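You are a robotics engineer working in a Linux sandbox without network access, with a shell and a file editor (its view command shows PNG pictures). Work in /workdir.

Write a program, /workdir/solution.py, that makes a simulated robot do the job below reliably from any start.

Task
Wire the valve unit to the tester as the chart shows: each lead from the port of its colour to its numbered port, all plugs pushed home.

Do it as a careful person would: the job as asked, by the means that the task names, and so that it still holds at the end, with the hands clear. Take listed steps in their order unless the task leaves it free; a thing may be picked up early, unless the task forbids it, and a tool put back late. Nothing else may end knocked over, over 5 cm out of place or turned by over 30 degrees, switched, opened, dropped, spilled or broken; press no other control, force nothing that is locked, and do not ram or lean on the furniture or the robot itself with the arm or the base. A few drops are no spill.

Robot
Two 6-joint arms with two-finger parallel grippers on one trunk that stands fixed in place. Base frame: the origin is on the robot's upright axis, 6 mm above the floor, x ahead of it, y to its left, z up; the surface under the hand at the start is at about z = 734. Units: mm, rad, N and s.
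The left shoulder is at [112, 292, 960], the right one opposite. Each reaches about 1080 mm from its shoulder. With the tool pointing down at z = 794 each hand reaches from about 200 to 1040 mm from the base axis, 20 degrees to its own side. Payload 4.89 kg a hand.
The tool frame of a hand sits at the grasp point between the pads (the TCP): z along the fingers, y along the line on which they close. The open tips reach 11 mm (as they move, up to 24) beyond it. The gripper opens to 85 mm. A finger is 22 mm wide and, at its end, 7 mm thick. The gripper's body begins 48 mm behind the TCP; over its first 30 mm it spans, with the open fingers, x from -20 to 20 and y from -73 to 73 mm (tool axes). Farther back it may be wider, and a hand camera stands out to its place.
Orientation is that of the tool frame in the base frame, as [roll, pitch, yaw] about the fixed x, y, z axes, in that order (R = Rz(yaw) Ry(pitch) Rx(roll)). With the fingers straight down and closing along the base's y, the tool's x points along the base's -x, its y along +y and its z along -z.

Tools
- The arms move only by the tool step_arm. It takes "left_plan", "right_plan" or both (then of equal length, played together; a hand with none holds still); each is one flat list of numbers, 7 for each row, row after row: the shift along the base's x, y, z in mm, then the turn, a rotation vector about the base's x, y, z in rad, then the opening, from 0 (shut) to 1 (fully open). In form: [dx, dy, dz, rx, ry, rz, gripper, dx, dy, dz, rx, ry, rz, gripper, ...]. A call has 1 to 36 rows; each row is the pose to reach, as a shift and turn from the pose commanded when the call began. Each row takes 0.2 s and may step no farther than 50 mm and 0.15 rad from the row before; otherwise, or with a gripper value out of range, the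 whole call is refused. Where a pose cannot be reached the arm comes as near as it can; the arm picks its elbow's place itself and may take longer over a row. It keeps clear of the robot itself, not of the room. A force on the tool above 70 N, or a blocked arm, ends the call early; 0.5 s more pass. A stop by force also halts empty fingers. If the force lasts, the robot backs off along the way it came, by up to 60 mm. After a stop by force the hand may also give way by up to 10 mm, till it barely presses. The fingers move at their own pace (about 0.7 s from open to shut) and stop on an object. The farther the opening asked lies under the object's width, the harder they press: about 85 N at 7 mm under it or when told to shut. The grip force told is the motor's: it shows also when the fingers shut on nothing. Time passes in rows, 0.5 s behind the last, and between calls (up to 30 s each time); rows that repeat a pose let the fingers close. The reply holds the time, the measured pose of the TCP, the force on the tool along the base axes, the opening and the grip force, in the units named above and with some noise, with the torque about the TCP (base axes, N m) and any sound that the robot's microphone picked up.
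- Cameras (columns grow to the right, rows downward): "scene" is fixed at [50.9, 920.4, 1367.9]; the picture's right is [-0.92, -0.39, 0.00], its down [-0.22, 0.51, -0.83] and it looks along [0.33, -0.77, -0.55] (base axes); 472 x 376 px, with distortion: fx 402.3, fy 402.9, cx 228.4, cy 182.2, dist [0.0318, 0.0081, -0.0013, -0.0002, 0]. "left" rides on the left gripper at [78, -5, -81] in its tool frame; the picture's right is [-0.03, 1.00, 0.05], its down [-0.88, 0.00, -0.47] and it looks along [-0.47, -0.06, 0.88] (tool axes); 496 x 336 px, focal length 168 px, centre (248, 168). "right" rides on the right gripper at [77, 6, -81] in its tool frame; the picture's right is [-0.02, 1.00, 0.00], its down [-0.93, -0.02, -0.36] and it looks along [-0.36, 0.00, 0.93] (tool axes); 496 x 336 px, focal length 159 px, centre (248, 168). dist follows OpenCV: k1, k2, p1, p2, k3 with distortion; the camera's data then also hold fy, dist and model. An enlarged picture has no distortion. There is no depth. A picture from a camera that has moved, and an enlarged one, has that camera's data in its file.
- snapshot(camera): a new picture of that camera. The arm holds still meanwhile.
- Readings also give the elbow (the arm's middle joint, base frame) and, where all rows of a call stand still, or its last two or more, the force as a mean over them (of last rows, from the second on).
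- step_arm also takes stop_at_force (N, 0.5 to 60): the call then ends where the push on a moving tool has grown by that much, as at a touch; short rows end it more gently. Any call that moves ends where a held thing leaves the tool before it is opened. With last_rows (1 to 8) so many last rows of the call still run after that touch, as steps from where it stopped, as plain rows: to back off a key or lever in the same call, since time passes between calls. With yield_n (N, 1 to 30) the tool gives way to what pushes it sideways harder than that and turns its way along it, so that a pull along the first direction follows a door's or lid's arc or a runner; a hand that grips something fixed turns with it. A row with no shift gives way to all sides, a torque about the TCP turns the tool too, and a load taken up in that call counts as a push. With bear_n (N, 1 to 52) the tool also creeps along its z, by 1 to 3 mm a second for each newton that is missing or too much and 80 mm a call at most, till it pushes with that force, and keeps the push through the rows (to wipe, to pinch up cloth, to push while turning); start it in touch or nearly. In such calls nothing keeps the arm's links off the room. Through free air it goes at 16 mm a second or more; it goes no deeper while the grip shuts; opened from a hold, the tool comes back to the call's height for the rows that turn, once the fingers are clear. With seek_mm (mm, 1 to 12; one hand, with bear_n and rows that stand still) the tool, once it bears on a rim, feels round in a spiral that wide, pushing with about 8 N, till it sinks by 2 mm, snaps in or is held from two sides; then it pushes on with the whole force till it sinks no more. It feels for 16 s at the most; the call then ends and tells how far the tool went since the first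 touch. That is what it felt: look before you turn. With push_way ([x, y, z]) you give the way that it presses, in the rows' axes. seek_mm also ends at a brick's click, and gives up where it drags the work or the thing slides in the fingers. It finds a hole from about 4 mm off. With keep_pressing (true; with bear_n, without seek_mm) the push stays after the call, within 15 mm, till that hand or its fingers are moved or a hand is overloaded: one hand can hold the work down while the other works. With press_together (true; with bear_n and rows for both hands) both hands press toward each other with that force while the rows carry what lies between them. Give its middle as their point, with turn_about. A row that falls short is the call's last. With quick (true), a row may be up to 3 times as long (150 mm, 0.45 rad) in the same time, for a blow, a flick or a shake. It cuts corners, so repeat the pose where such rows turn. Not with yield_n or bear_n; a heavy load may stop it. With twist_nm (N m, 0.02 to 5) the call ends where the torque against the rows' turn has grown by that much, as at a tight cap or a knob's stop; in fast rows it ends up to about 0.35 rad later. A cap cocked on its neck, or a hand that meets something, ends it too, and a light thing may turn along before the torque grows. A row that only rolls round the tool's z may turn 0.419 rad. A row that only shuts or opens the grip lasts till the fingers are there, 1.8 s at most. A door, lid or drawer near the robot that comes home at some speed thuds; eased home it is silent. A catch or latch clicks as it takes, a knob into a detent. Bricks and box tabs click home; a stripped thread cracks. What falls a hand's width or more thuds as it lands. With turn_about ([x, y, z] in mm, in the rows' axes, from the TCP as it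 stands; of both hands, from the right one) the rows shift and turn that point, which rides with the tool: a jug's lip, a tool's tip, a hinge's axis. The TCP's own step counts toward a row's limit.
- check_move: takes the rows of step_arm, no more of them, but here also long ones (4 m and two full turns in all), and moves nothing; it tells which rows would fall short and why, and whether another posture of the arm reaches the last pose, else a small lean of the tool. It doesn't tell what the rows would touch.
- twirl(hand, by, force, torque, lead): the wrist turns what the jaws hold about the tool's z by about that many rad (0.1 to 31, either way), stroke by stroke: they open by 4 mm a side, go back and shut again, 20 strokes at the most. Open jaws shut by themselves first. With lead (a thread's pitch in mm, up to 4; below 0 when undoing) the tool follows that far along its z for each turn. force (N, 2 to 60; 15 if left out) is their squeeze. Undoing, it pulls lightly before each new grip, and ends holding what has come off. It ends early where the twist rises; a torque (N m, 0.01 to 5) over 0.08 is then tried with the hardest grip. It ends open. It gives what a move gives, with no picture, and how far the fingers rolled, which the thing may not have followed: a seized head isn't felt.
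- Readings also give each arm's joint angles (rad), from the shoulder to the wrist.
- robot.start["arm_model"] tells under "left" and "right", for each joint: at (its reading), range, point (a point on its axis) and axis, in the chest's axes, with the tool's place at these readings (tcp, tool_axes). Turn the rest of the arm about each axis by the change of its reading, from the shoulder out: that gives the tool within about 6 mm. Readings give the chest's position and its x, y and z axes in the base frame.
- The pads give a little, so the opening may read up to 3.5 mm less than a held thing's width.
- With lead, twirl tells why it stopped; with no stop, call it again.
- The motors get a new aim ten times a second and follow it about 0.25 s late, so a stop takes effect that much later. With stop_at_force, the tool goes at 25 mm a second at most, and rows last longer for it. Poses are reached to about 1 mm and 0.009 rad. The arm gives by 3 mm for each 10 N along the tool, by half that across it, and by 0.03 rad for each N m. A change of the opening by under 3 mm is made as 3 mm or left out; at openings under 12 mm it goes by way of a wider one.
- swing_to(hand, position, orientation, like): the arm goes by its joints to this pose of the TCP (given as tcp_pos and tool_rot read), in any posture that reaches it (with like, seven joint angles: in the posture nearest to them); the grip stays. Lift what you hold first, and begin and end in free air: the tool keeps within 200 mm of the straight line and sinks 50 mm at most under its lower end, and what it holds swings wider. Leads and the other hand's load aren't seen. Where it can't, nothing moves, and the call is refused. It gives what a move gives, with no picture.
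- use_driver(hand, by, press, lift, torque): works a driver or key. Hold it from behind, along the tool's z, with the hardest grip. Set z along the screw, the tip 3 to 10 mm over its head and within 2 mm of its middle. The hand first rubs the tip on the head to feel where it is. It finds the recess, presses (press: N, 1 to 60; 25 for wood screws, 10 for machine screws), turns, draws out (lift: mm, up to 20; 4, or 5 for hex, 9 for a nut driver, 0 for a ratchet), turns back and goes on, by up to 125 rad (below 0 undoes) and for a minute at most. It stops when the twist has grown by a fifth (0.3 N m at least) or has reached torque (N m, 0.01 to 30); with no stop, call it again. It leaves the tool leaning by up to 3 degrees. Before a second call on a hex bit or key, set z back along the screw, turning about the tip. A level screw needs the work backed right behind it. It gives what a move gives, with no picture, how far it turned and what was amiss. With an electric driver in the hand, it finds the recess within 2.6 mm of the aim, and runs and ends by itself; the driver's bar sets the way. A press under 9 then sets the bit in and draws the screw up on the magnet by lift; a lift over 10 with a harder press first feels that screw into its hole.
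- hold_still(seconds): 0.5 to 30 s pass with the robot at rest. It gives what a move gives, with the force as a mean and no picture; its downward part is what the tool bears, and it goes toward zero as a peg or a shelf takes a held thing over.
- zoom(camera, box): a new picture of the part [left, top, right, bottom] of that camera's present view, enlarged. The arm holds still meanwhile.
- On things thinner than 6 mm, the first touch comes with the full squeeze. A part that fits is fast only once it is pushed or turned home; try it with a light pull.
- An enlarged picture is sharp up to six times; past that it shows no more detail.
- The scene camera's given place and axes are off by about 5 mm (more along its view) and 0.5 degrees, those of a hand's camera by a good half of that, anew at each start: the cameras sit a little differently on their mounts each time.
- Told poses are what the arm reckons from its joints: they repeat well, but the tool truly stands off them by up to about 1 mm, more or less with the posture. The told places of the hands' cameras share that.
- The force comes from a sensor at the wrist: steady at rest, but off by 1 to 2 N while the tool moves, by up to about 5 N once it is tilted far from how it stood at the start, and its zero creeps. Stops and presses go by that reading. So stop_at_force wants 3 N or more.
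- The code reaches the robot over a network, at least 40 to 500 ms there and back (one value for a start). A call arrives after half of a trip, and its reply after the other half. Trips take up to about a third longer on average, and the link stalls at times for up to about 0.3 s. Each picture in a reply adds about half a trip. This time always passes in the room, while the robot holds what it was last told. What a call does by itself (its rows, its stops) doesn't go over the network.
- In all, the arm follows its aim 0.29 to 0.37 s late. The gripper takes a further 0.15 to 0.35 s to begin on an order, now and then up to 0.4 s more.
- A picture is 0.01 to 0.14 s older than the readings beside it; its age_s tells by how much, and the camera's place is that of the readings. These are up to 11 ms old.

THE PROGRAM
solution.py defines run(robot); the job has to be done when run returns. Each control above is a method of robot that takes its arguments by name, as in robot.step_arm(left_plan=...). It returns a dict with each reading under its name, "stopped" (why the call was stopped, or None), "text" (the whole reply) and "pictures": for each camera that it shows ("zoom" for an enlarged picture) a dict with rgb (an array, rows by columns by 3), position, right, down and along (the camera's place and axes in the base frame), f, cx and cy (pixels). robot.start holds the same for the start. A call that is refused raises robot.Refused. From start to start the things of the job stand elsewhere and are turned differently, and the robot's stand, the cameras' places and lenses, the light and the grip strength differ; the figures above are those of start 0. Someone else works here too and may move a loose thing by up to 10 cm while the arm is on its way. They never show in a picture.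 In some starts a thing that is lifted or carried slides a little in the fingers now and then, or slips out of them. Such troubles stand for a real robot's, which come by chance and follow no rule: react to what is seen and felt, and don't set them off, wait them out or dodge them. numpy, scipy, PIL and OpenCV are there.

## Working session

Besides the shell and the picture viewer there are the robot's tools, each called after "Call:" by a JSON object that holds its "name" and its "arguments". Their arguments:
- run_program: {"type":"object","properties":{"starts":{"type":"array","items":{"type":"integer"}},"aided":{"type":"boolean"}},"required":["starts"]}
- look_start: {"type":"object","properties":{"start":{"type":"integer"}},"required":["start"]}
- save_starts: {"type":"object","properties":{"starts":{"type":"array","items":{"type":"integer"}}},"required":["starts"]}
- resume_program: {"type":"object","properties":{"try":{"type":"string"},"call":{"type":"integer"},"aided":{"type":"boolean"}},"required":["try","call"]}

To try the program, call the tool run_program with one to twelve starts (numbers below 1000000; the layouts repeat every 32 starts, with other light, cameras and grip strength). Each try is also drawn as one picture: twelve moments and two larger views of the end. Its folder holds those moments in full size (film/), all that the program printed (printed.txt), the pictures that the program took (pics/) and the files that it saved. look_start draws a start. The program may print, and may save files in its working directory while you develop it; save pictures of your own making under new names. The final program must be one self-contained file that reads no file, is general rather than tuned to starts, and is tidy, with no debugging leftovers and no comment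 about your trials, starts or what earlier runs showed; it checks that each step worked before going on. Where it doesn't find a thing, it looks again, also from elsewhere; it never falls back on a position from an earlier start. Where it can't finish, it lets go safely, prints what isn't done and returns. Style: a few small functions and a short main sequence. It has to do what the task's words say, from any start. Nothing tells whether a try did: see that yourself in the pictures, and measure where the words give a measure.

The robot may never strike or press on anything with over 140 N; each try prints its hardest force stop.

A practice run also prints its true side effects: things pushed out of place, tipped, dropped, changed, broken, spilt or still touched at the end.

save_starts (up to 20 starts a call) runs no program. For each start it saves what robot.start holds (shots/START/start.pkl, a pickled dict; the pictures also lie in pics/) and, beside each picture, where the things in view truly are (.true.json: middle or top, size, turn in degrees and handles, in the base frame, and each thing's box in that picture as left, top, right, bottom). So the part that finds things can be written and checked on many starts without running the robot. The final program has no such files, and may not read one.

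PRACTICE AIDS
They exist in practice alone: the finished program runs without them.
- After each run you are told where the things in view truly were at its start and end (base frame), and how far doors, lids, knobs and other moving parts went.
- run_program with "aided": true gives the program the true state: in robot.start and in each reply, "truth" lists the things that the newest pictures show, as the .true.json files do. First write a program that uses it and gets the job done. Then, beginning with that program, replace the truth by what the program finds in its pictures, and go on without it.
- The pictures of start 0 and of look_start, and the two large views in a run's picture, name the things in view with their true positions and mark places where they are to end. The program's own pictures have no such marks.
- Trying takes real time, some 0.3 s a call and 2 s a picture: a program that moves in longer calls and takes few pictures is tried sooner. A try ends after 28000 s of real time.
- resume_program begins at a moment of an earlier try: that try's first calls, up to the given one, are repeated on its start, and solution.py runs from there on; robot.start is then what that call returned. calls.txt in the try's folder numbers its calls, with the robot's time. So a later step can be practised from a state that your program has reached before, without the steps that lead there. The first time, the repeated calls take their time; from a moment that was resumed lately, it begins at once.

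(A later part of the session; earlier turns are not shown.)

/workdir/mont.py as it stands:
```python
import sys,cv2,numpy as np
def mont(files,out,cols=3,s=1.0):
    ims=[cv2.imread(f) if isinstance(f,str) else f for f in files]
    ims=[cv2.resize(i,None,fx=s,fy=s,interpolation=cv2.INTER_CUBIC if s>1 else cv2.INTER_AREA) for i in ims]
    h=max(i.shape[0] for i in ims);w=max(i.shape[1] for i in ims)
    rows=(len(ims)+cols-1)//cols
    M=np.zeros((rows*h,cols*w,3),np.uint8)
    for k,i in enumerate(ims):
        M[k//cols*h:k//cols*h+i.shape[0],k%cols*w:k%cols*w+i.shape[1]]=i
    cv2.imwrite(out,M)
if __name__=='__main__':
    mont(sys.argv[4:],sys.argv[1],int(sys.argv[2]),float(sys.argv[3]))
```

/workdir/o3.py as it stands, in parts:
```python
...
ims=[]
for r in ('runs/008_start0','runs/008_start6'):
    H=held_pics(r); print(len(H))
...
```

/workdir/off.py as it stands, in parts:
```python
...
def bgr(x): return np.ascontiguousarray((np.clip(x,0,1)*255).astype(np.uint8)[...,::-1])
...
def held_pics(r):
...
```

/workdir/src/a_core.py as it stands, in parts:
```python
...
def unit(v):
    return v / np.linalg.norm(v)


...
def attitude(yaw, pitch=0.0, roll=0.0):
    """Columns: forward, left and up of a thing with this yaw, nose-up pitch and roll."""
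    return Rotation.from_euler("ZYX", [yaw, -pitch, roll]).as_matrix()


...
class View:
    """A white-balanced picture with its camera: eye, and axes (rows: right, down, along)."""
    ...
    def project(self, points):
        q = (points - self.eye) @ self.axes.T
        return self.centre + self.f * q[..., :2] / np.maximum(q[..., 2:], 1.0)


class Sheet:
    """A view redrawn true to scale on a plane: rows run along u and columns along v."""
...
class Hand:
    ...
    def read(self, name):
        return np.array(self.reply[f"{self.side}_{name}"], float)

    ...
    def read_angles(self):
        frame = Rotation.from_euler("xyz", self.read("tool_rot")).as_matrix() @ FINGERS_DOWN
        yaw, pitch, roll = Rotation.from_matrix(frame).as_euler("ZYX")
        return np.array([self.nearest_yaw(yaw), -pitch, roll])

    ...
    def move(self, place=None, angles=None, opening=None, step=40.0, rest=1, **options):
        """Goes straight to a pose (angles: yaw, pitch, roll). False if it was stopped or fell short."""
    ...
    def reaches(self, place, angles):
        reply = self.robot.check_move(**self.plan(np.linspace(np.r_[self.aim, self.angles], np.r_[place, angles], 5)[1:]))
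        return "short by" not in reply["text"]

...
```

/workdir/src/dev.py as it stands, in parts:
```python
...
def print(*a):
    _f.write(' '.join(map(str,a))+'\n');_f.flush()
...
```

View /workdir/v/held_all.png

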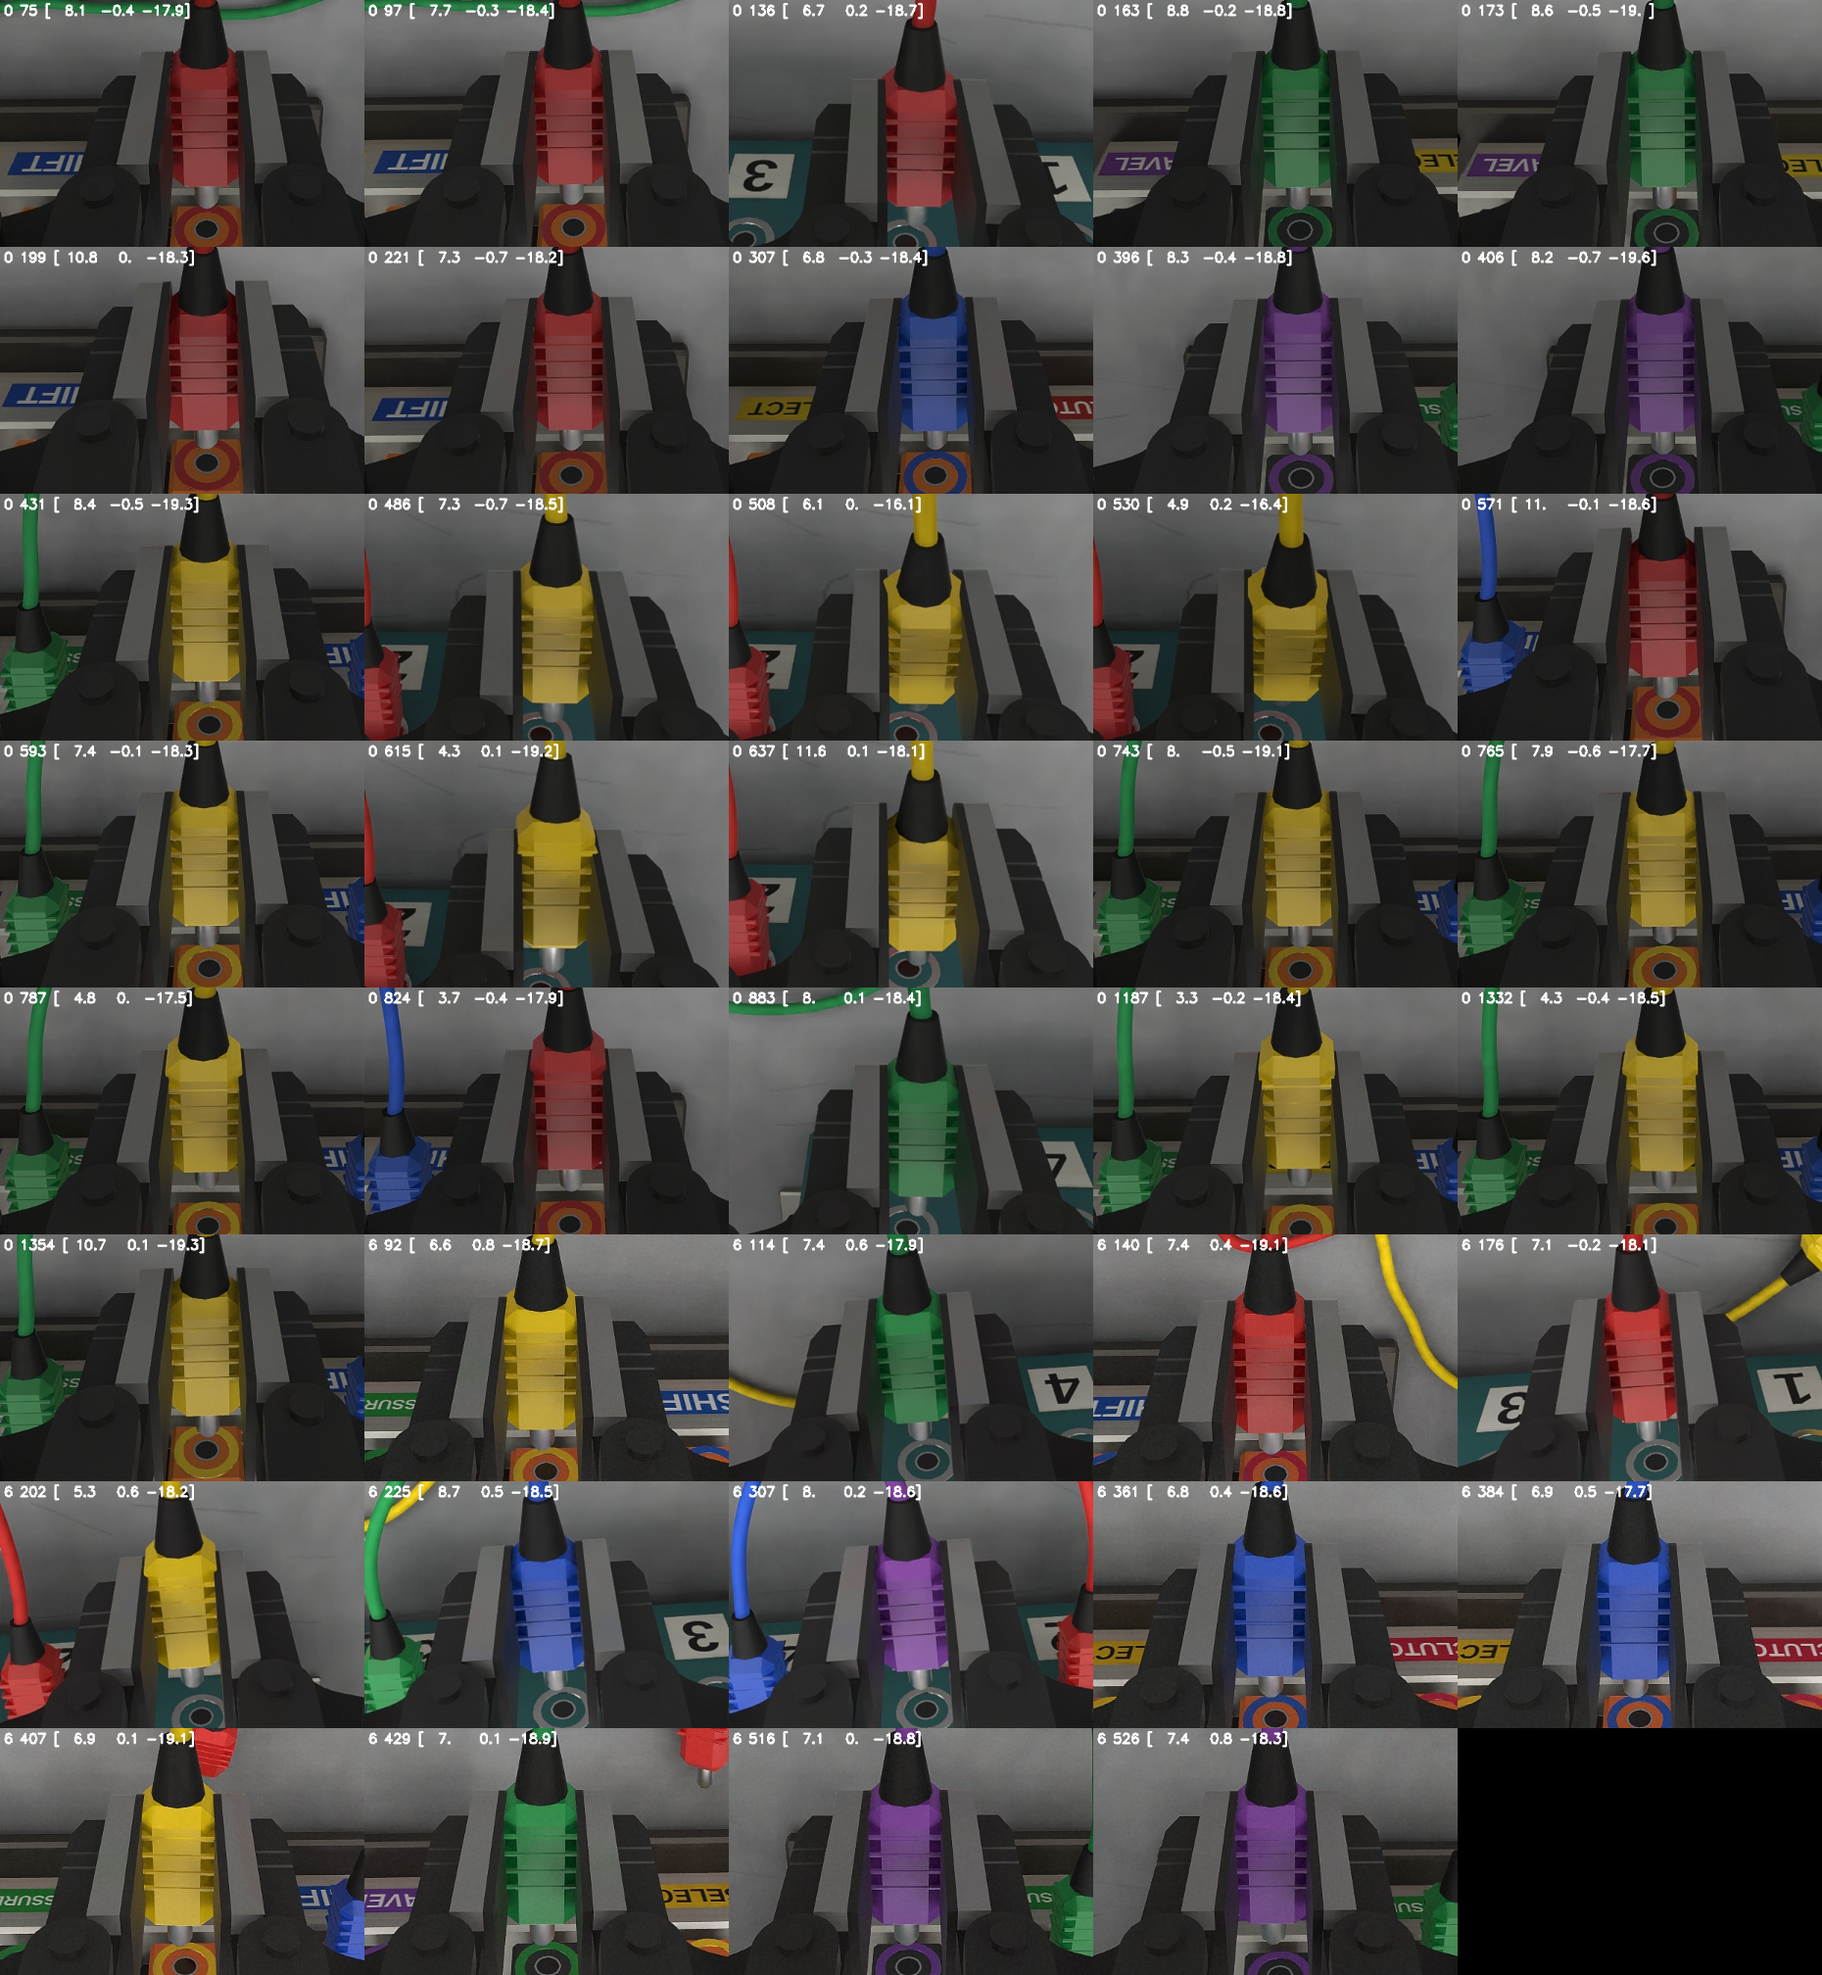

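```bash
cd /workdir && cat > t_h.py <<'E'
from off import *
D=[]
for r in ('runs/008_start0','runs/008_start6'):
    for i,h,v,t in held_pics(r):
        tcp,fr=h.read('tcp_pos'),attitude(*h.read_angles())
        c=(np.array(t['centre'])-tcp)@fr-(5,0,0)
        tcp2=v.eye - h.shift @ v.axes - fr @ h.lens
        D.append((r[-1]+'_%d'%i,v,tcp2,fr,c,t))
pickle.dump([(a,vars(v),b,c,d,e) for a,v,b,c,d,e in D],open('held.pkl','wb'))
ims=[]
for k in (7,26,31):
    n,v,tcp,fr,c,t=D[k]
    s=Sheet(v,tcp+fr@(c+(-8,0,7.5)),fr[:,0],fr[:,1],(32,13),0.07)
    im=bgr(s.rgb**0.6)
    for x in range(-35,25,5):
        y=int((x+40)/0.07); cv2.line(im,(0,y),(15,y),(255,255,255),1); cv2.putText(im,str(x),(17,y+4),0,0.4,(255,255,255),1)
    for yy in range(-10,11,5):
        x=int((yy+13)/0.07); cv2.line(im,(x,0),(x,15),(255,255,255),1)
    ims.append(im); print((v.eye-tcp)@fr,c)
cv2.imwrite('v/a.png',np.hstack(ims))
E
python3 t_h.py; grep -n -B3 -A2 "left the tool" runs/008_start*/log.txt | cut -c1-260 | head -40
```

```text
[-73.1    2.45  82.71] [  1.76  -0.29 -18.41]
[-76.05   2.17  82.69] [  1.57   0.81 -18.7 ]
[-79.83   6.42  86.33] [  3.68   0.49 -18.5 ]
runs/008_start0/log.txt-1260-  #1083 F 1797.0 l [339.6, 468.6, 874.4] [2.644, -0.002, -1.223] [-0.5, 0.6, 1.3] 21.1 0.2  
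runs/008_start0/log.txt-1261-  #1084 F 1798.8 l [296.9, 452.8, 791.4] [2.644, -0.005, -1.223] [-0.7, 1.2, 1.2] 21.1 0.0  
runs/008_start0/log.txt-1262-  #1085 F6 1802.1 l [283.6, 448.0, 765.4] [2.642, 0.003, -1.223] [-0.9, 0.7, 1.1] 21.1 0.1  
runs/008_start0/log.txt:1263:  #1086 F 1803.9 l [283.5, 448.0, 765.1] [2.642, 0.003, -1.223] [-0.6, 0.5, 1.2] 0.0 60.9 stopped in row 2 (left hand): the held thing left the tool; the commanded pose is now the  
runs/008_start0/log.txt-1264-gap 0.0 [-0.2  -0.28 -0.1 ]
runs/008_start0/log.txt-1265-The purple plug for the tester needs another go: the fingers did not shut on the lead alone.
--
runs/008_start0/log.txt-1412-  #1218 F 1958.6 l [320.1, 454.7, 873.6] [2.639, 0.002, -1.122] [-0.8, 0.9, 0.8] 21.8 0.1  
runs/008_start0/log.txt-1413-  #1219 F 1960.5 l [279.0, 434.8, 792.2] [2.641, 0.0, -1.12] [-0.7, 0.7, 1.5] 21.8 0.0  
runs/008_start0/log.txt-1414-  #1220 F6 1964.0 l [266.3, 429.4, 765.4] [2.641, 0.0, -1.12] [-0.8, 0.6, 1.2] 21.8 0.1  
runs/008_start0/log.txt:1415:  #1221 F 1965.8 l [266.2, 429.4, 765.1] [2.641, 0.0, -1.112] [-0.3, 0.6, 1.0] 0.0 67.3 stopped in row 2 (left hand): the held thing left the tool; the commanded pose is now the  
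runs/008_start0/log.txt-1416-gap 0.0 [ 0.25  0.63 -0.1 ]
runs/008_start0/log.txt-1417-The purple plug for the tester needs another go: the fingers did not shut on the lead alone.
--
runs/008_start0/log.txt-1586-  #1370 F 2166.3 l [299.4, 440.6, 873.7] [2.639, 0.004, -0.946] [-1.0, 1.2, 0.9] 20.7 0.1  {'stops so far': '1, the hardest at 80 N'}
runs/008_start0/log.txt-1587-  #1371 F 2168.3 l [262.3, 413.7, 791.8] [2.639, 0.004, -0.946] [-0.3, 1.1, 1.3] 20.7 0.0  {'stops so far': '1, the hardest at 80 N'}
runs/008_start0/log.txt-1588-  #1372 F6 2171.8 l [250.9, 406.0, 764.9] [2.641, 0.003, -0.946] [-0.6, 1.4, 1.3] 20.7 0.1  {'stops so far': '1, the hardest at 80 N'}
runs/008_start0/log.txt:1589:  #1373 F 2173.3 l [250.5, 405.7, 764.9] [2.637, -0.004, -0.948] [-0.6, 1.1, 1.3] 0.0 67.2 stopped in row 2 (left hand): the held thing left the tool; the commanded pose is now the  {'stops so far': '1, the hardest at 80 N'}
runs/008_start0/log.txt-1590-gap 0.0 [-0.45  0.22 -0.3 ]
runs/008_start0/log.txt-1591-The purple plug for the tester needs another go: the fingers did not shut on the lead alone.
```

View /workdir/v/a.png

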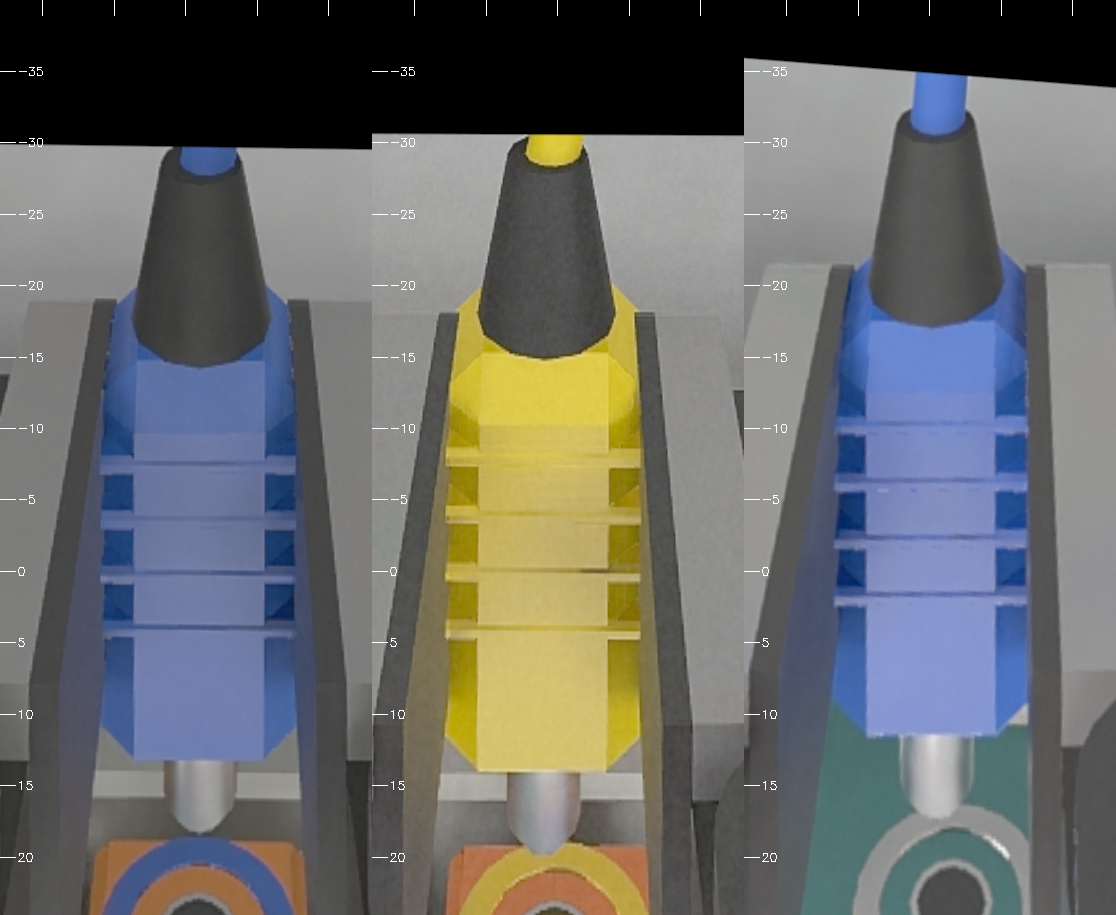

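```bash
cd /workdir && cat > t_h2.py <<'E'
from off import *
import time
from scipy.optimize import minimize
D=pickle.load(open('held.pkl','rb'))
def edge_field(rgb, blur):
    smooth = cv2.GaussianBlur(np.sqrt(rgb), (0, 0), blur)
    slope = np.gradient(smooth, axis=0) + 1j * np.gradient(smooth, axis=1)
    edges = (slope ** 2).sum(-1)
    return edges / (np.abs(edges) + 0.25 * np.percentile(np.abs(edges), 90) + 1e-9)
LINES=[[(12,0,7.5),(12,4.5,7.5),(12,7.5,4.5)],[(12,4.5,7.5),(-12,4.5,7.5),(-15,4.5,4.5)],
 [(-15,0,5.1),(-15,2.55,4.4),(-15,4.4,2.55),(-15,5.1,0),(-29,3.0,0)],[(-29,0,2.1),(-29,1.5,1.5),(-29,2.1,0)]]
LINES+=[[(x+d,4.8,7.6),(x+d,6.6,7.6)] for x in (-9.7,-5.6,-1.5,2.6) for d in (-0.45,0.45)]
def model():
    P=[];T=[]
    for line in LINES:
        for s in (1,-1):
            L=np.array(line)*(1,s,1)
            for a,b in zip(L,L[1:]):
                n=int(np.linalg.norm(b-a)/0.9)+1
                for t in (np.arange(n)+.5)/n: P.append(a+t*(b-a)); T.append(unit(b-a))
    return np.array(P),np.array(T)
P,T=model(); print(len(P))
def fit(v,tcp,fr,exp):
    sight=unit(exp-(v.eye-tcp)@fr)
    def place(x): return exp+np.multiply.outer(x[0],(1,0,0))+np.multiply.outer(x[1],(0,1,0))+np.multiply.outer(x[2],sight)
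    def score(E,mid,pitch):
        R=attitude(0,pitch)
        px=v.project(tcp+(mid[...,None,:]+P@R.T)@fr.T)
        d=v.project(tcp+(exp+(P+T)@R.T)@fr.T)-v.project(tcp+(exp+P@R.T)@fr.T)
        n=np.exp(-2j*np.angle(d[:,0]-1j*d[:,1]))
        e=ndimage.map_coordinates(E,[px[...,1],px[...,0]],order=1)
        return (e*n).real.mean(-1)
    E=edge_field(v.rgb,1.5)
    g=np.array(np.meshgrid(np.arange(-10,8,.4),np.arange(-1.6,1.7,.4),np.arange(-6,13,4))).reshape(3,-1)
    pit=np.arange(-.4,.41,.04)
    S=np.array([score(E,place(g),p) for p in pit]); i,j=np.unravel_index(S.argmax(),S.shape)
    x=np.r_[g[:,j],pit[i]]
    E=edge_field(v.rgb,1.0)
    r=minimize(lambda x:-score(E,place(x),x[3]),x,method='Nelder-Mead',options=dict(initial_simplex=x+np.vstack([np.zeros(4),np.diag([.3,.3,2,.03])]),xatol=.01,fatol=1e-4))
    return place(r.x),r.x[3],-r.fun,r.x
ims=[]
for n,vv,tcp,fr,c,t in D:
    v=View.__new__(View); vars(v).update(vv)
    t0=time.time(); m,p,s,x=fit(v,tcp,fr,c)
    print(n,t['name'][:3],c,'err',m-c,'x',x[:3],'pitch %.3f'%p,t['tilt'],'score %.2f'%s,'%.1fs'%(time.time()-t0))
    im=bgr(v.rgb)
    for q in v.project(tcp+(m+P@attitude(0,p).T)@fr.T): cv2.circle(im,(int(q[0]*8),int(q[1]*8)),8,(255,255,255),-1,cv2.LINE_AA,3)
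    ims.append(im[:,170:350])
cv2.imwrite('v/a.png',np.vstack([np.hstack([ims[k] for k in ks]) for ks in ((0,2,3,7,8,12,13),(16,20,26,27,30,31,38))]))
E
python3 t_h2.py
```

```text
176
0_75 red [  3.13  -0.45 -17.88] err [ 1.26  1.15 -1.04] x [0.47 1.18 1.31] pitch 0.032 90 score 0.74 0.8s
0_97 red [  2.7   -0.3  -18.44] err [ 1.08  0.78 -0.51] x [0.7  0.79 0.64] pitch -0.016 88 score 0.75 0.8s
0_136 red [  1.71   0.2  -18.7 ] err [ 1.74 -0.04 -1.16] x [ 0.79 -0.14  1.5 ] pitch 0.030 90 score 0.78 0.8s
0_163 gre [  3.8   -0.21 -18.8 ] err [ 1.04  0.68 -0.77] x [0.46 0.7  0.96] pitch 0.025 90 score 0.74 0.8s
0_173 gre [  3.61  -0.46 -19.  ] err [ 1.5   0.96 -0.8 ] x [0.9  0.98 1.01] pitch 0.032 89 score 0.74 0.8s
0_199 red [  5.85   0.02 -18.28] err [ 1.24  0.65 -0.8 ] x [0.61 0.67 1.01] pitch -0.035 87 score 0.77 0.8s
0_221 red [  2.31  -0.68 -18.23] err [ 1.5   1.22 -1.33] x [0.51 1.26 1.66] pitch -0.020 88 score 0.78 0.8s
0_307 blu [  1.76  -0.29 -18.41] err [ 1.78  0.91 -0.44] x [1.45 0.93 0.55] pitch -0.047 86 score 0.75 0.8s
0_396 pur [  3.33  -0.38 -18.78] err [ 0.93  0.97 -1.17] x [0.05 1.   1.46] pitch 0.023 90 score 0.76 0.8s
0_406 pur [  3.19  -0.68 -19.61] err [ 1.59  1.08 -0.89] x [0.93 1.11 1.11] pitch 0.031 89 score 0.76 0.8s
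0_431 yel [  3.39  -0.48 -19.3 ] err [ 1.65  1.13 -1.16] x [0.78 1.17 1.45] pitch 0.038 90 score 0.77 0.8s
0_486 yel [  2.34  -0.67 -18.51] err [ 1.09  0.72 -0.21] x [0.92 0.7  0.27] pitch 0.025 90 score 0.78 0.8s
0_508 yel [  1.05   0.05 -16.12] err [1.72 0.23 0.  ] x [ 1.73  0.23 -0.  ] pitch -0.185 79 score 0.72 0.8s
0_530 yel [ -0.05   0.18 -16.42] err [ 1.55 -0.04  0.94] x [ 2.31  0.04 -1.21] pitch -0.229 76 score 0.72 0.8s
0_571 red [  6.    -0.07 -18.65] err [ 1.02  0.76 -0.07] x [0.97 0.76 0.09] pitch 0.003 89 score 0.77 0.8s
0_593 yel [  2.36  -0.14 -18.32] err [ 2.63  0.66 -2.  ] x [1.13 0.71 2.5 ] pitch 0.041 90 score 0.76 0.8s
0_615 yel [ -0.67   0.09 -19.22] err [ 1.39  0.21 -0.95] x [0.65 0.14 1.21] pitch 0.142 96 score 0.74 0.8s
0_637 yel [  6.61   0.06 -18.1 ] err [0.44 0.06 0.08] x [ 0.51  0.06 -0.1 ] pitch -0.039 87 score 0.75 0.8s
0_743 yel [  3.02  -0.53 -19.09] err [ 1.34  1.13 -0.24] x [1.16 1.14 0.3 ] pitch 0.029 90 score 0.78 0.8s
0_765 yel [  2.88  -0.6  -17.7 ] err [ 0.74  1.26 -0.21] x [0.58 1.26 0.27] pitch -0.060 85 score 0.76 0.8s
0_787 yel [ -0.24   0.03 -17.49] err [ 1.    0.48 -0.9 ] x [0.35 0.5  1.11] pitch -0.080 84 score 0.76 0.8s
0_824 red [ -1.34  -0.36 -17.91] err [ 2.06  0.79 -1.39] x [1.07 0.83 1.71] pitch 0.002 88 score 0.74 0.7s
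0_883 gre [  2.98   0.14 -18.42] err [ 1.41 -0.02 -1.24] x [ 0.38 -0.12  1.62] pitch 0.022 90 score 0.76 0.8s
0_1187 yel [ -1.67  -0.22 -18.39] err [ 1.39  0.78 -0.27] x [1.2  0.78 0.33] pitch -0.075 84 score 0.75 0.8s
0_1332 yel [ -0.75  -0.4  -18.51] err [ 1.35  0.63 -0.57] x [0.94 0.64 0.71] pitch -0.033 86 score 0.73 0.8s
0_1354 yel [  5.71   0.11 -19.35] err [ 1.72  0.69 -0.36] x [1.44 0.69 0.45] pitch 0.014 89 score 0.73 0.8s
6_92 yel [  1.57   0.81 -18.7 ] err [ 2.42 -1.03 -0.62] x [ 1.94 -1.02  0.78] pitch 0.021 90 score 0.72 0.8s
6_114 gre [  2.39   0.57 -17.9 ] err [ 1.71 -0.26 -2.36] x [-0.15 -0.12  3.01] pitch -0.015 88 score 0.78 0.8s
6_140 red [  2.41   0.43 -19.12] err [ 1.72 -0.54 -0.43] x [ 1.39 -0.54  0.54] pitch 0.026 90 score 0.73 0.8s
6_176 red [  2.07  -0.23 -18.11] err [ 1.84  0.67 -2.38] x [-0.03  0.83  3.03] pitch 0.003 90 score 0.77 0.8s
6_202 yel [  0.32   0.56 -18.18] err [ 0.65 -0.16 -1.77] x [-0.71 -0.06  2.24] pitch 0.020 90 score 0.74 0.8s
6_225 blu [  3.68   0.49 -18.5 ] err [ 0.81 -0.08 -1.55] x [-0.43  0.01  1.98] pitch 0.018 90 score 0.76 0.8s
6_307 pur [  2.99   0.24 -18.64] err [ 1.35  0.16 -1.56] x [0.12 0.26 1.99] pitch 0.014 89 score 0.73 0.7s
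6_361 blu [  1.76   0.39 -18.6 ] err [ 1.5  -0.56 -0.12] x [ 1.41 -0.56  0.15] pitch 0.021 90 score 0.72 0.7s
6_384 blu [  1.85   0.49 -17.71] err [ 2.45 -0.72 -1.06] x [ 1.63 -0.7   1.34] pitch -0.016 88 score 0.74 0.7s
6_407 yel [  1.88   0.14 -19.12] err [ 1.89 -0.75 -0.62] x [ 1.42 -0.74  0.78] pitch 0.025 90 score 0.63 0.7s
6_429 gre [  1.98   0.1  -18.89] err [ 1.94 -0.33 -0.23] x [ 1.76 -0.32  0.3 ] pitch 0.021 90 score 0.71 0.7s
6_516 pur [  2.06   0.   -18.79] err [ 2.2  -0.14 -0.62] x [ 1.72 -0.13  0.79] pitch 0.015 90 score 0.73 0.7s
6_526 pur [  2.37   0.85 -18.34] err [ 1.82 -1.26 -0.95] x [ 1.09 -1.25  1.2 ] pitch 0.030 88 score 0.76 0.7s
```

View /workdir/v/a.png

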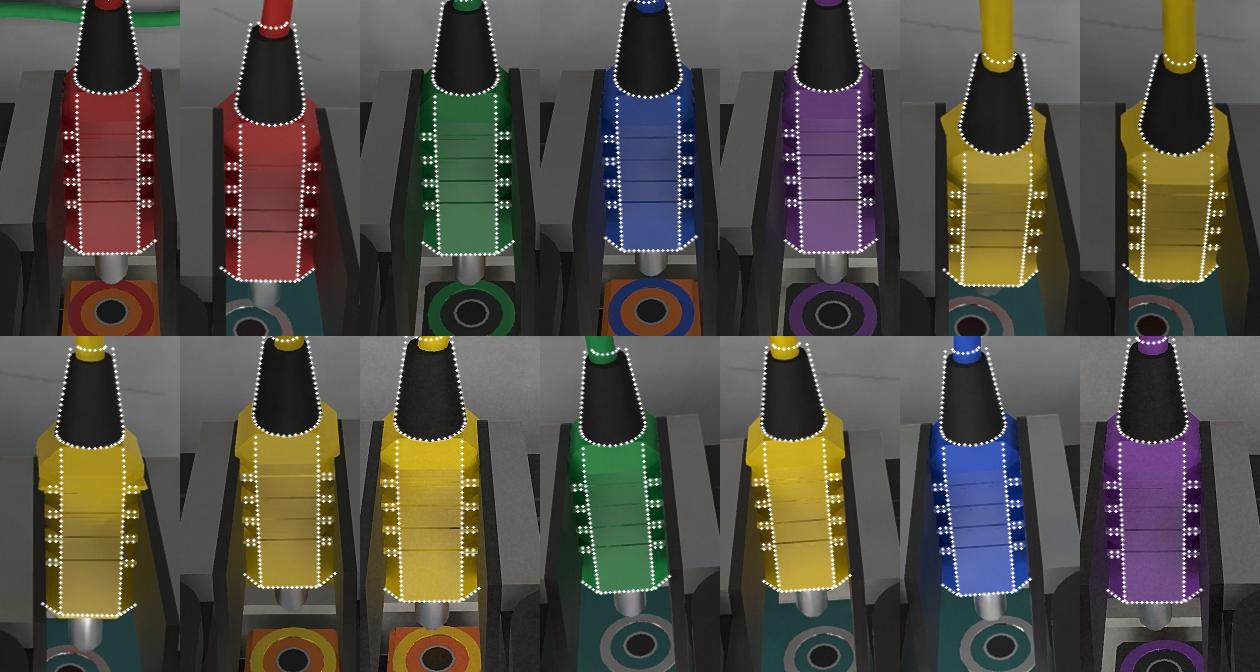

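```bash
cd /workdir && python3 - <<'E'
src=open('t_h2.py').read().split('ims=[]')[0]
exec(src)
def mk(q):
    w,rb,re,xe,rc,r0,dr,xb,xf=q
    global LINES
    LINES=[[(xf,0,7.5),(xf,w,7.5),(xf,7.5,w)],[(xf,w,7.5),(-12,w,7.5),(-15,w,w)],
     [(xb,rb*np.sin(a),rb*np.cos(a)) for a in np.linspace(0,np.pi/2,4)]+[(xe,re,0)],[(xe,rc*np.sin(a),rc*np.cos(a)) for a in np.linspace(0,np.pi/2,3)]]
    LINES+=[[(r0+dr*k+d,4.8,7.6),(r0+dr*k+d,6.6,7.6)] for k in range(4) for d in (-0.45,0.45)]
    P=[];T=[];k=0
    for line in LINES:
        for s in (1,-1):
            L=np.array(line)*(1,s,1)
            for a,b in zip(L,L[1:]):
                if len(N)<=k: N.append(int(np.linalg.norm(b-a)/0.9)+1)
                n=N[k];k+=1
                for t in (np.arange(n)+.5)/n: P.append(a+t*(b-a)); T.append(unit(b-a))
    return np.array(P),np.array(T)
N=[]
q=np.array([4.5,5.1,3.0,-29,2.1,-9.7,4.1,-15,12]); mk(q)
data=[]
for n,vv,tcp,fr,c,t in D[::2]:
    v=View.__new__(View); vars(v).update(vv)
    m,p,s,x=fit(v,tcp,fr,c); eye=(v.eye-tcp)@fr
    m=eye+(m-eye)*0.992
    hp=np.arcsin(fr[2,0])
    data.append([v,tcp,fr,m,p-0.022,edge_field(v.rgb,1.0)]); print(n,round(p+hp-np.radians(t['tilt']-90),3),end='; ')
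def sc(d,P,T,dx=0):
    v,tcp,fr,m,p,E=d; R=attitude(0,p); m=m+(dx,0,0)
    px=v.project(tcp+(m+P@R.T)@fr.T); dd=v.project(tcp+(m+(P+T)@R.T)@fr.T)-px
    return (ndimage.map_coordinates(E,[px[:,1],px[:,0]],order=1)*np.exp(-2j*np.angle(dd[:,0]-1j*dd[:,1]))).real.mean()
for it in range(3):
    P,T=mk(q)
    for d in data:
        xs=np.arange(-.6,.61,.04); d[3]=d[3]+(xs[np.argmax([sc(d,P,T,x) for x in xs])],0,0)
    for k in range(9):
        xs=np.arange(-.8,.81,.05)*(0.3 if k==6 else 1); r=[]
        for x in xs:
            q2=q.copy(); q2[k]+=x; P,T=mk(q2); r.append(np.mean([sc(d,P,T) for d in data]))
        q[k]+=xs[np.argmax(r)]
    print(q,max(r))
E
```

```text
176
0_75 0.03; 0_136 0.03; 0_173 0.037; 0_221 0.019; 0_396 0.021; 0_431 0.038; 0_508 0.01; 0_571 0.016; 0_615 0.042; 0_743 0.027; 0_787 0.021; 0_883 0.024; 0_1332 0.039; 6_92 0.022; 6_140 0.029; 6_202 0.017; 6_307 0.024; 6_384 0.02; 6_429 0.019; 6_526 0.028; [  4.5    5.05   2.7  -28.2    2.9   -9.8    4.1  -15.05  12.05] 0.7610371381585421
[  4.5    5.2    2.8  -27.45   2.25  -9.85   4.08 -15.15  12.05] 0.8022771898098467
[  4.5    5.25   2.95 -27.35   2.05  -9.85   4.08 -15.2   12.05] 0.8091152025760575
```

```bash
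cd /workdir && python3 - <<'E'
src=open('t_h2.py').read().split('ims=[]')[0]
exec(src)
for xe,xb,r0 in ((-27,-15,-9.75),(-27.3,-15.15,-9.85)):
    LINES=[[(12,0,7.5),(12,4.5,7.5),(12,7.5,4.5)],[(12,4.5,7.5),(-12,4.5,7.5),(-15,4.5,4.5)],
     [(xb,0,5.25),(xb,2.6,4.55),(xb,4.55,2.6),(xb,5.25,0),(xe,3.0,0)],[(xe,0,2.1),(xe,1.5,1.5),(xe,2.1,0)]]
    LINES+=[[(r0+4.08*k+d,4.8,7.6),(r0+4.08*k+d,6.6,7.6)] for k in range(4) for d in (-0.45,0.45)]
    P,T=model(); R=[]
    for n,vv,tcp,fr,c,t in D:
        v=View.__new__(View); vars(v).update(vv)
        m,p,s,x=fit(v,tcp,fr,c); R.append([*(m-c),x[2],p+np.arcsin(fr[2,0])-np.radians(t['tilt']-90),s])
    R=np.array(R); np.set_printoptions(precision=3); print(R.mean(0),R.std(0),R.min(0),R.max(0))
E
```

```text
176
[ 0.763  0.339  0.017 -0.022  0.016  0.812] [0.539 0.673 0.661 0.837 0.01  0.026] [-0.264 -1.268 -1.398 -2.16   0.002  0.699] [2.14  1.274 1.672 1.778 0.05  0.842]
[ 1.012  0.337 -0.217  0.271  0.012  0.811] [0.531 0.671 0.673 0.856 0.01  0.026] [ 0.117 -1.267 -1.739 -2.27  -0.015  0.7  ] [2.322 1.282 1.757 2.213 0.041 0.843]
```

```bash
cd /workdir && python3 - <<'E'
import json,glob,numpy as np,pickle
for s in range(12):
    T={}
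    for f in glob.glob(f'shots/{s}/pics/*.true.json'):
        d=json.load(open(f)); d=d if isinstance(d,list) else d.get('things',d)
        for t in d:
            c=t.get('centre') or t.get('top')
            T[(t['name'],tuple(np.round(c)))]=t
    print(s,[(n[:6],int(c[0]),int(c[1])) for n,c in T if n.startswith(('tester','valve'))],' '.join('%s(%d,%d)'%(n[0],c[0],c[1]) for n,c in sorted(T,key=lambda k:-k[1][1]) if 'plug' in n))
st=pickle.load(open('shots/0/start.pkl','rb'))
print(st['arm_model']['left'])
E
grep -h check_move runs/008_start0/log.txt | grep short | sed -E 's/^ *#[0-9]* //' | sed -E 's/[0-9.]+/N/g' | sort | uniq -c | sort -rn | head -5
```

```text
0 [] r(464,583) g(323,465) p(272,449) y(310,412) b(233,407) r(432,-6) g(508,-131) p(341,-138) b(285,-143) y(318,-215)
1 [] r(875,445) b(741,420) p(629,381) y(794,338) g(731,300) b(529,-131) r(801,-144) p(593,-209) y(732,-247) g(644,-303)
2 [] r(495,355) g(431,323) p(306,294) y(559,229) b(397,163) r(339,-229) p(258,-300) g(438,-306) y(495,-380) b(437,-438)
3 [] b(521,463) y(668,417) p(469,396) r(574,302) g(618,262) b(369,-121) y(601,-179) p(387,-210) r(556,-323) g(501,-336)
4 [] g(558,454) p(382,431) b(347,375) y(571,353) r(496,326) p(398,-125) g(542,-165) b(461,-244) y(640,-259) r(418,-280)
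5 [] g(483,485) y(620,469) r(562,379) p(345,370) b(408,354) g(488,-92) y(548,-156) p(360,-180) r(610,-233) b(464,-245)
6 [] b(725,482) y(792,380) g(683,380) r(750,290) p(625,258) b(647,-132) y(879,-214) g(746,-246) r(791,-284) p(609,-290)
7 [] b(302,490) r(399,417) p(284,408) y(532,298) g(374,294) b(376,-95) p(334,-146) r(389,-172) y(464,-285) g(441,-303)
8 [] r(895,433) p(771,421) g(740,355) y(790,303) b(596,269) p(578,-111) r(729,-131) g(718,-220) y(763,-276) b(580,-316)
9 [] y(476,558) b(292,554) r(528,495) g(459,431) p(365,415) b(358,-27) y(535,-54) r(505,-110) p(469,-128) g(382,-183)
10 [] r(452,386) p(341,370) g(494,359) y(526,300) b(439,236) p(435,-208) r(612,-211) g(569,-243) b(429,-303) y(599,-306)
11 [] b(426,446) r(693,426) g(557,317) p(497,295) y(685,250) b(499,-119) r(584,-162) g(731,-272) p(570,-330) y(707,-339)
{'at': [-0.38956, 0.0082, 0.0, 1.75755, 1.7661, 1.5708, -0.38938], 'range': [[-2.96706, 2.96706], [-1.65806, 1.95477], [0.0, 0.0], [0.03491, 2.86234], [-1.15192, 4.76475], [-2.96706, 2.96706], [-3.05433, 3.05433]], 'point': [[60.0, 420.0, 0.0], [112.4, 292.3, 0.0], [112.4, 292.3, 0.0], [65.9, 414.9, 425.0], [421.7, 560.9, 349.0], [469.9, 443.4, 349.0], [562.4, 481.4, 249.1]], 'axis': [[0.0, 0.0, -1.0], [-0.3798, 0.9251, 0.0], [0.0, 0.0, 0.0], [-0.3798, 0.9251, 0.0], [0.3798, -0.9251, 0.0], [0.9251, 0.3798, 0.0004], [-0.0003, -0.0001, 1.0]], 'slides': [False, False, False, False, False, False, False], 'tcp': [562.5, 481.5, 107.0], 'tool_axes': [[-1.0, -0.0002, -0.0003], [-0.0002, 1.0, 0.0001], [0.0003, 0.0001, -1.0]]}
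    168 check_move left hand would fall short: row N, N, N, N (row N: the arm would meet the robot's body; short by N mm and N rad; another posture of the arm reaches the last pose)
    165 check_move left hand would fall short: row N, N, N, N (row N: the arm would meet the robot's body; short by N mm and N rad; no clear posture reaches the last pose from here; it does with the tool turned b
     53 check_move left hand would fall short: row N, N, N (row N: the arm would meet the robot's body; short by N mm and N rad; no clear posture reaches the last pose from here; it does with the tool turned by [N
     42 check_move left hand would fall short: row N, N, N, N (row N: the arm would meet the robot's body; short by N mm and N rad; no clear posture reaches the last pose from here)
     25 check_move left hand would fall short: row N, N, N, N (row N: the arm would meet the robot's body; short by N mm and N rad; no clear posture reaches the last pose from here; it does with the tool turned by [
```

View /workdir/start0/pics/000_scene.png

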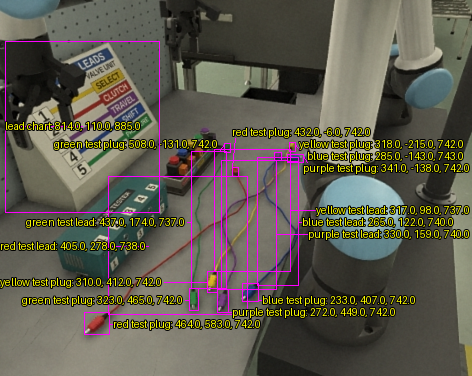

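```bash
cd /workdir && cat > src/t1.py <<'E'

def run(robot):
    L,R=Hand(robot,'left'),Hand(robot,'right')
    for h in (L,R):
      for z in (765,880,1040):
        for yaw in (0,1.57,-1.57,2.8,-2.8):
            if h is R and z!=765: continue
            print(h.side,z,yaw,[r for r in range(170,300,15) if h.reaches(np.array([60+r,420*h.sign,z]),(yaw,0,0))][:2])
    for pitch in (0.15,0.3,-0.15,-0.3):
        print('pitch',pitch,[r for r in range(140,350,15) if L.reaches(np.array([60+r,420,765]),(0,pitch,0))][:2])
    for park in ((450,700,1040),(300,850,1040)):
        L.move(np.array(park,float),(0.5,0,0))
        print('park',L.read('tcp_pos'))
        for y in (250,330,410,490,560):
            for yaw in (0,1.57,-1.2,3.0):
                print('right to',y,yaw,[x for x in range(190,360,30) if R.reaches(np.array([x,y,765]),(yaw,0,0))])
E
cat src/a_core.py src/t1.py src/dev.py > solution.py
```

```text
(no output)
```

Call:
{"name": "run_program", "arguments": {"starts": [0]}}

```text
start 0: the program ran to its end; ended at 203 s after 478 calls; force stops 0; side effects: none; picture: runs/009_start0/film.png
truly, at the start (base frame, mm): red test lead middle [405.0, 278.0, 738.0]; red test plug middle [464.0, 583.0, 742.0], turned -67.0 degrees; red test plug middle [432.0, -6.0, 742.0], turned -111.0 degrees; blue test lead middle [265.0, 122.0, 740.0]; blue test plug middle [233.0, 407.0, 742.0], turned -23.0 degrees; blue test plug middle [285.0, -143.0, 743.0], turned -142.0 degrees; yellow test lead middle [317.0, 98.0, 737.0]; yellow test plug middle [310.0, 412.0, 742.0], turned -126.0 degrees; yellow test plug middle [318.0, -215.0, 742.0], turned -24.0 degrees; green test lead middle [437.0, 174.0, 737.0]; green test plug middle [323.0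, 465.0, 742.0], turned -98.0 degrees; green test plug middle [508.0, -131.0, 742.0], turned -19.0 degrees; purple test lead middle [330.0, 159.0, 740.0]; purple test plug middle [272.0, 449.0, 742.0], turned -118.0 degrees; purple test plug middle [341.0, -138.0, 742.0], turned 24.0 degrees; lead chart middle [814.0, 110.0, 885.0], turned -87.0 degrees
truly, at the end (base frame, mm): red test lead middle [405.0, 278.0, 738.0]; red test plug middle [464.0, 583.0, 742.0], turned -67.0 degrees; red test plug middle [432.0, -6.0, 742.0], turned -111.0 degrees; blue test lead middle [265.0, 122.0, 740.0]; blue test plug middle [233.0, 407.0, 742.0], turned -23.0 degrees; blue test plug middle [285.0, -143.0, 743.0], turned -142.0 degrees; yellow test lead middle [317.0, 98.0, 737.0]; yellow test plug middle [310.0, 412.0, 742.0], turned -126.0 degrees; yellow test plug middle [318.0, -215.0, 742.0], turned -24.0 degrees; green test lead middle [437.0, 174.0, 737.0]; green test plug middle [323.0, 465.0, 742.0], turned -98.0 degrees; green test plug middle [508.0, -131.0, 742.0], turned -19.0 degrees; purple test lead middle [330.0, 159.0, 740.0]; purple test plug middle [272.0, 449.0, 742.0], turned -118.0 degrees; purple test plug middle [341.0, -138.0, 742.0], turned 24.0 degrees; lead chart middle [814.0, 110.0, 885.0], turned -87.0 degrees
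```

```bash
cd /workdir && grep -v '^  #' runs/009_start0/log.txt; grep check_move runs/009_start0/log.txt | tail -40 | cut -c1-150 | head -12
```

```text
left 765 0 [275, 290]
left 765 1.57 [275, 290]
left 765 -1.57 [275, 290]
left 765 2.8 [275, 290]
left 765 -2.8 []
left 880 0 [200, 215]
left 880 1.57 [200, 215]
left 880 -1.57 [200, 215]
left 880 2.8 [215, 230]
left 880 -2.8 []
left 1040 0 [215, 230]
left 1040 1.57 [215, 230]
left 1040 -1.57 [215, 230]
left 1040 2.8 [215, 230]
left 1040 -2.8 []
right 765 0 [275, 290]
right 765 1.57 [275, 290]
right 765 -1.57 [275, 290]
right 765 2.8 []
right 765 -2.8 [275, 290]
pitch 0.15 [320, 335]
pitch 0.3 []
pitch -0.15 [245, 260]
pitch -0.3 [200, 215]
park [ 449.5  700.  1040. ]
right to 250 0 [280, 310, 340]
right to 250 1.57 [280, 310, 340]
right to 250 -1.2 [280, 310, 340]
right to 250 3.0 [280, 310, 340]
right to 330 0 [310, 340]
right to 330 1.57 [310, 340]
right to 330 -1.2 [310, 340]
right to 330 3.0 [310, 340]
right to 410 0 []
right to 410 1.57 []
right to 410 -1.2 []
right to 410 3.0 []
right to 490 0 []
right to 490 1.57 []
right to 490 -1.2 []
right to 490 3.0 []
right to 560 0 []
right to 560 1.57 []
right to 560 -1.2 []
right to 560 3.0 []
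park [ 299.5  850.  1040. ]
right to 250 0 [190, 220, 250, 280, 310, 340]
right to 250 1.57 [250, 280, 310, 340]
right to 250 -1.2 [250, 280, 310, 340]
right to 250 3.0 [190, 220, 250, 280, 310, 340]
right to 330 0 [310, 340]
right to 330 1.57 [310, 340]
right to 330 -1.2 [310, 340]
right to 330 3.0 [310, 340]
right to 410 0 []
right to 410 1.57 []
right to 410 -1.2 []
right to 410 3.0 []
right to 490 0 []
right to 490 1.57 []
right to 490 -1.2 []
right to 490 3.0 []
right to 560 0 []
right to 560 1.57 []
right to 560 -1.2 []
right to 560 3.0 []
  #439 check_move right hand would fall short: row 3, 4 (row 3: the arm would meet the other arm; short by 24.0 mm and 0.052 rad; no clear posture rea
  #440 check_move right hand would fall short: row 4 (row 4: the arm would meet the other arm; short by 116.0 mm and 0.279 rad; no clear posture reach
  #441 check_move right hand would fall short: row 4 (row 4: the arm would meet the other arm; short by 91.0 mm and 0.227 rad; no clear posture reache
  #442 check_move right hand would fall short: row 4 (row 4: the arm would meet the other arm; short by 60.0 mm and 0.157 rad; no clear posture reache
  #443 check_move right hand would fall short: row 3, 4 (row 3: the arm would meet the other arm; short by 121.0 mm and 0.227 rad; no clear posture re
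  #444 check_move right hand would fall short: row 3, 4 (row 3: the arm would meet the other arm; short by 96.0 mm and 0.175 rad; no clear posture rea
  #445 check_move right hand would fall short: row 3, 4 (row 3: the arm would meet the other arm; short by 54.0 mm and 0.087 rad; no clear posture rea
  #446 check_move right hand would fall short: row 4 (row 4: the arm would meet the other arm; short by 116.0 mm and 0.227 rad; no clear posture reach
  #447 check_move right hand would fall short: row 4 (row 4: the arm would meet the other arm; short by 91.0 mm and 0.175 rad; no clear posture reache
  #448 check_move right hand would fall short: row 4 (row 4: the arm would meet the other arm; short by 61.0 mm and 0.122 rad; no clear posture reache
  #449 check_move right hand would fall short: row 3, 4 (row 3: the arm would meet the other arm; short by 58.0 mm and 0.262 rad; no clear posture rea
  #450 check_move right hand would fall short: row 3, 4 (row 3: the arm would meet the other arm; short by 28.0 mm and 0.122 rad; no clear posture rea
```

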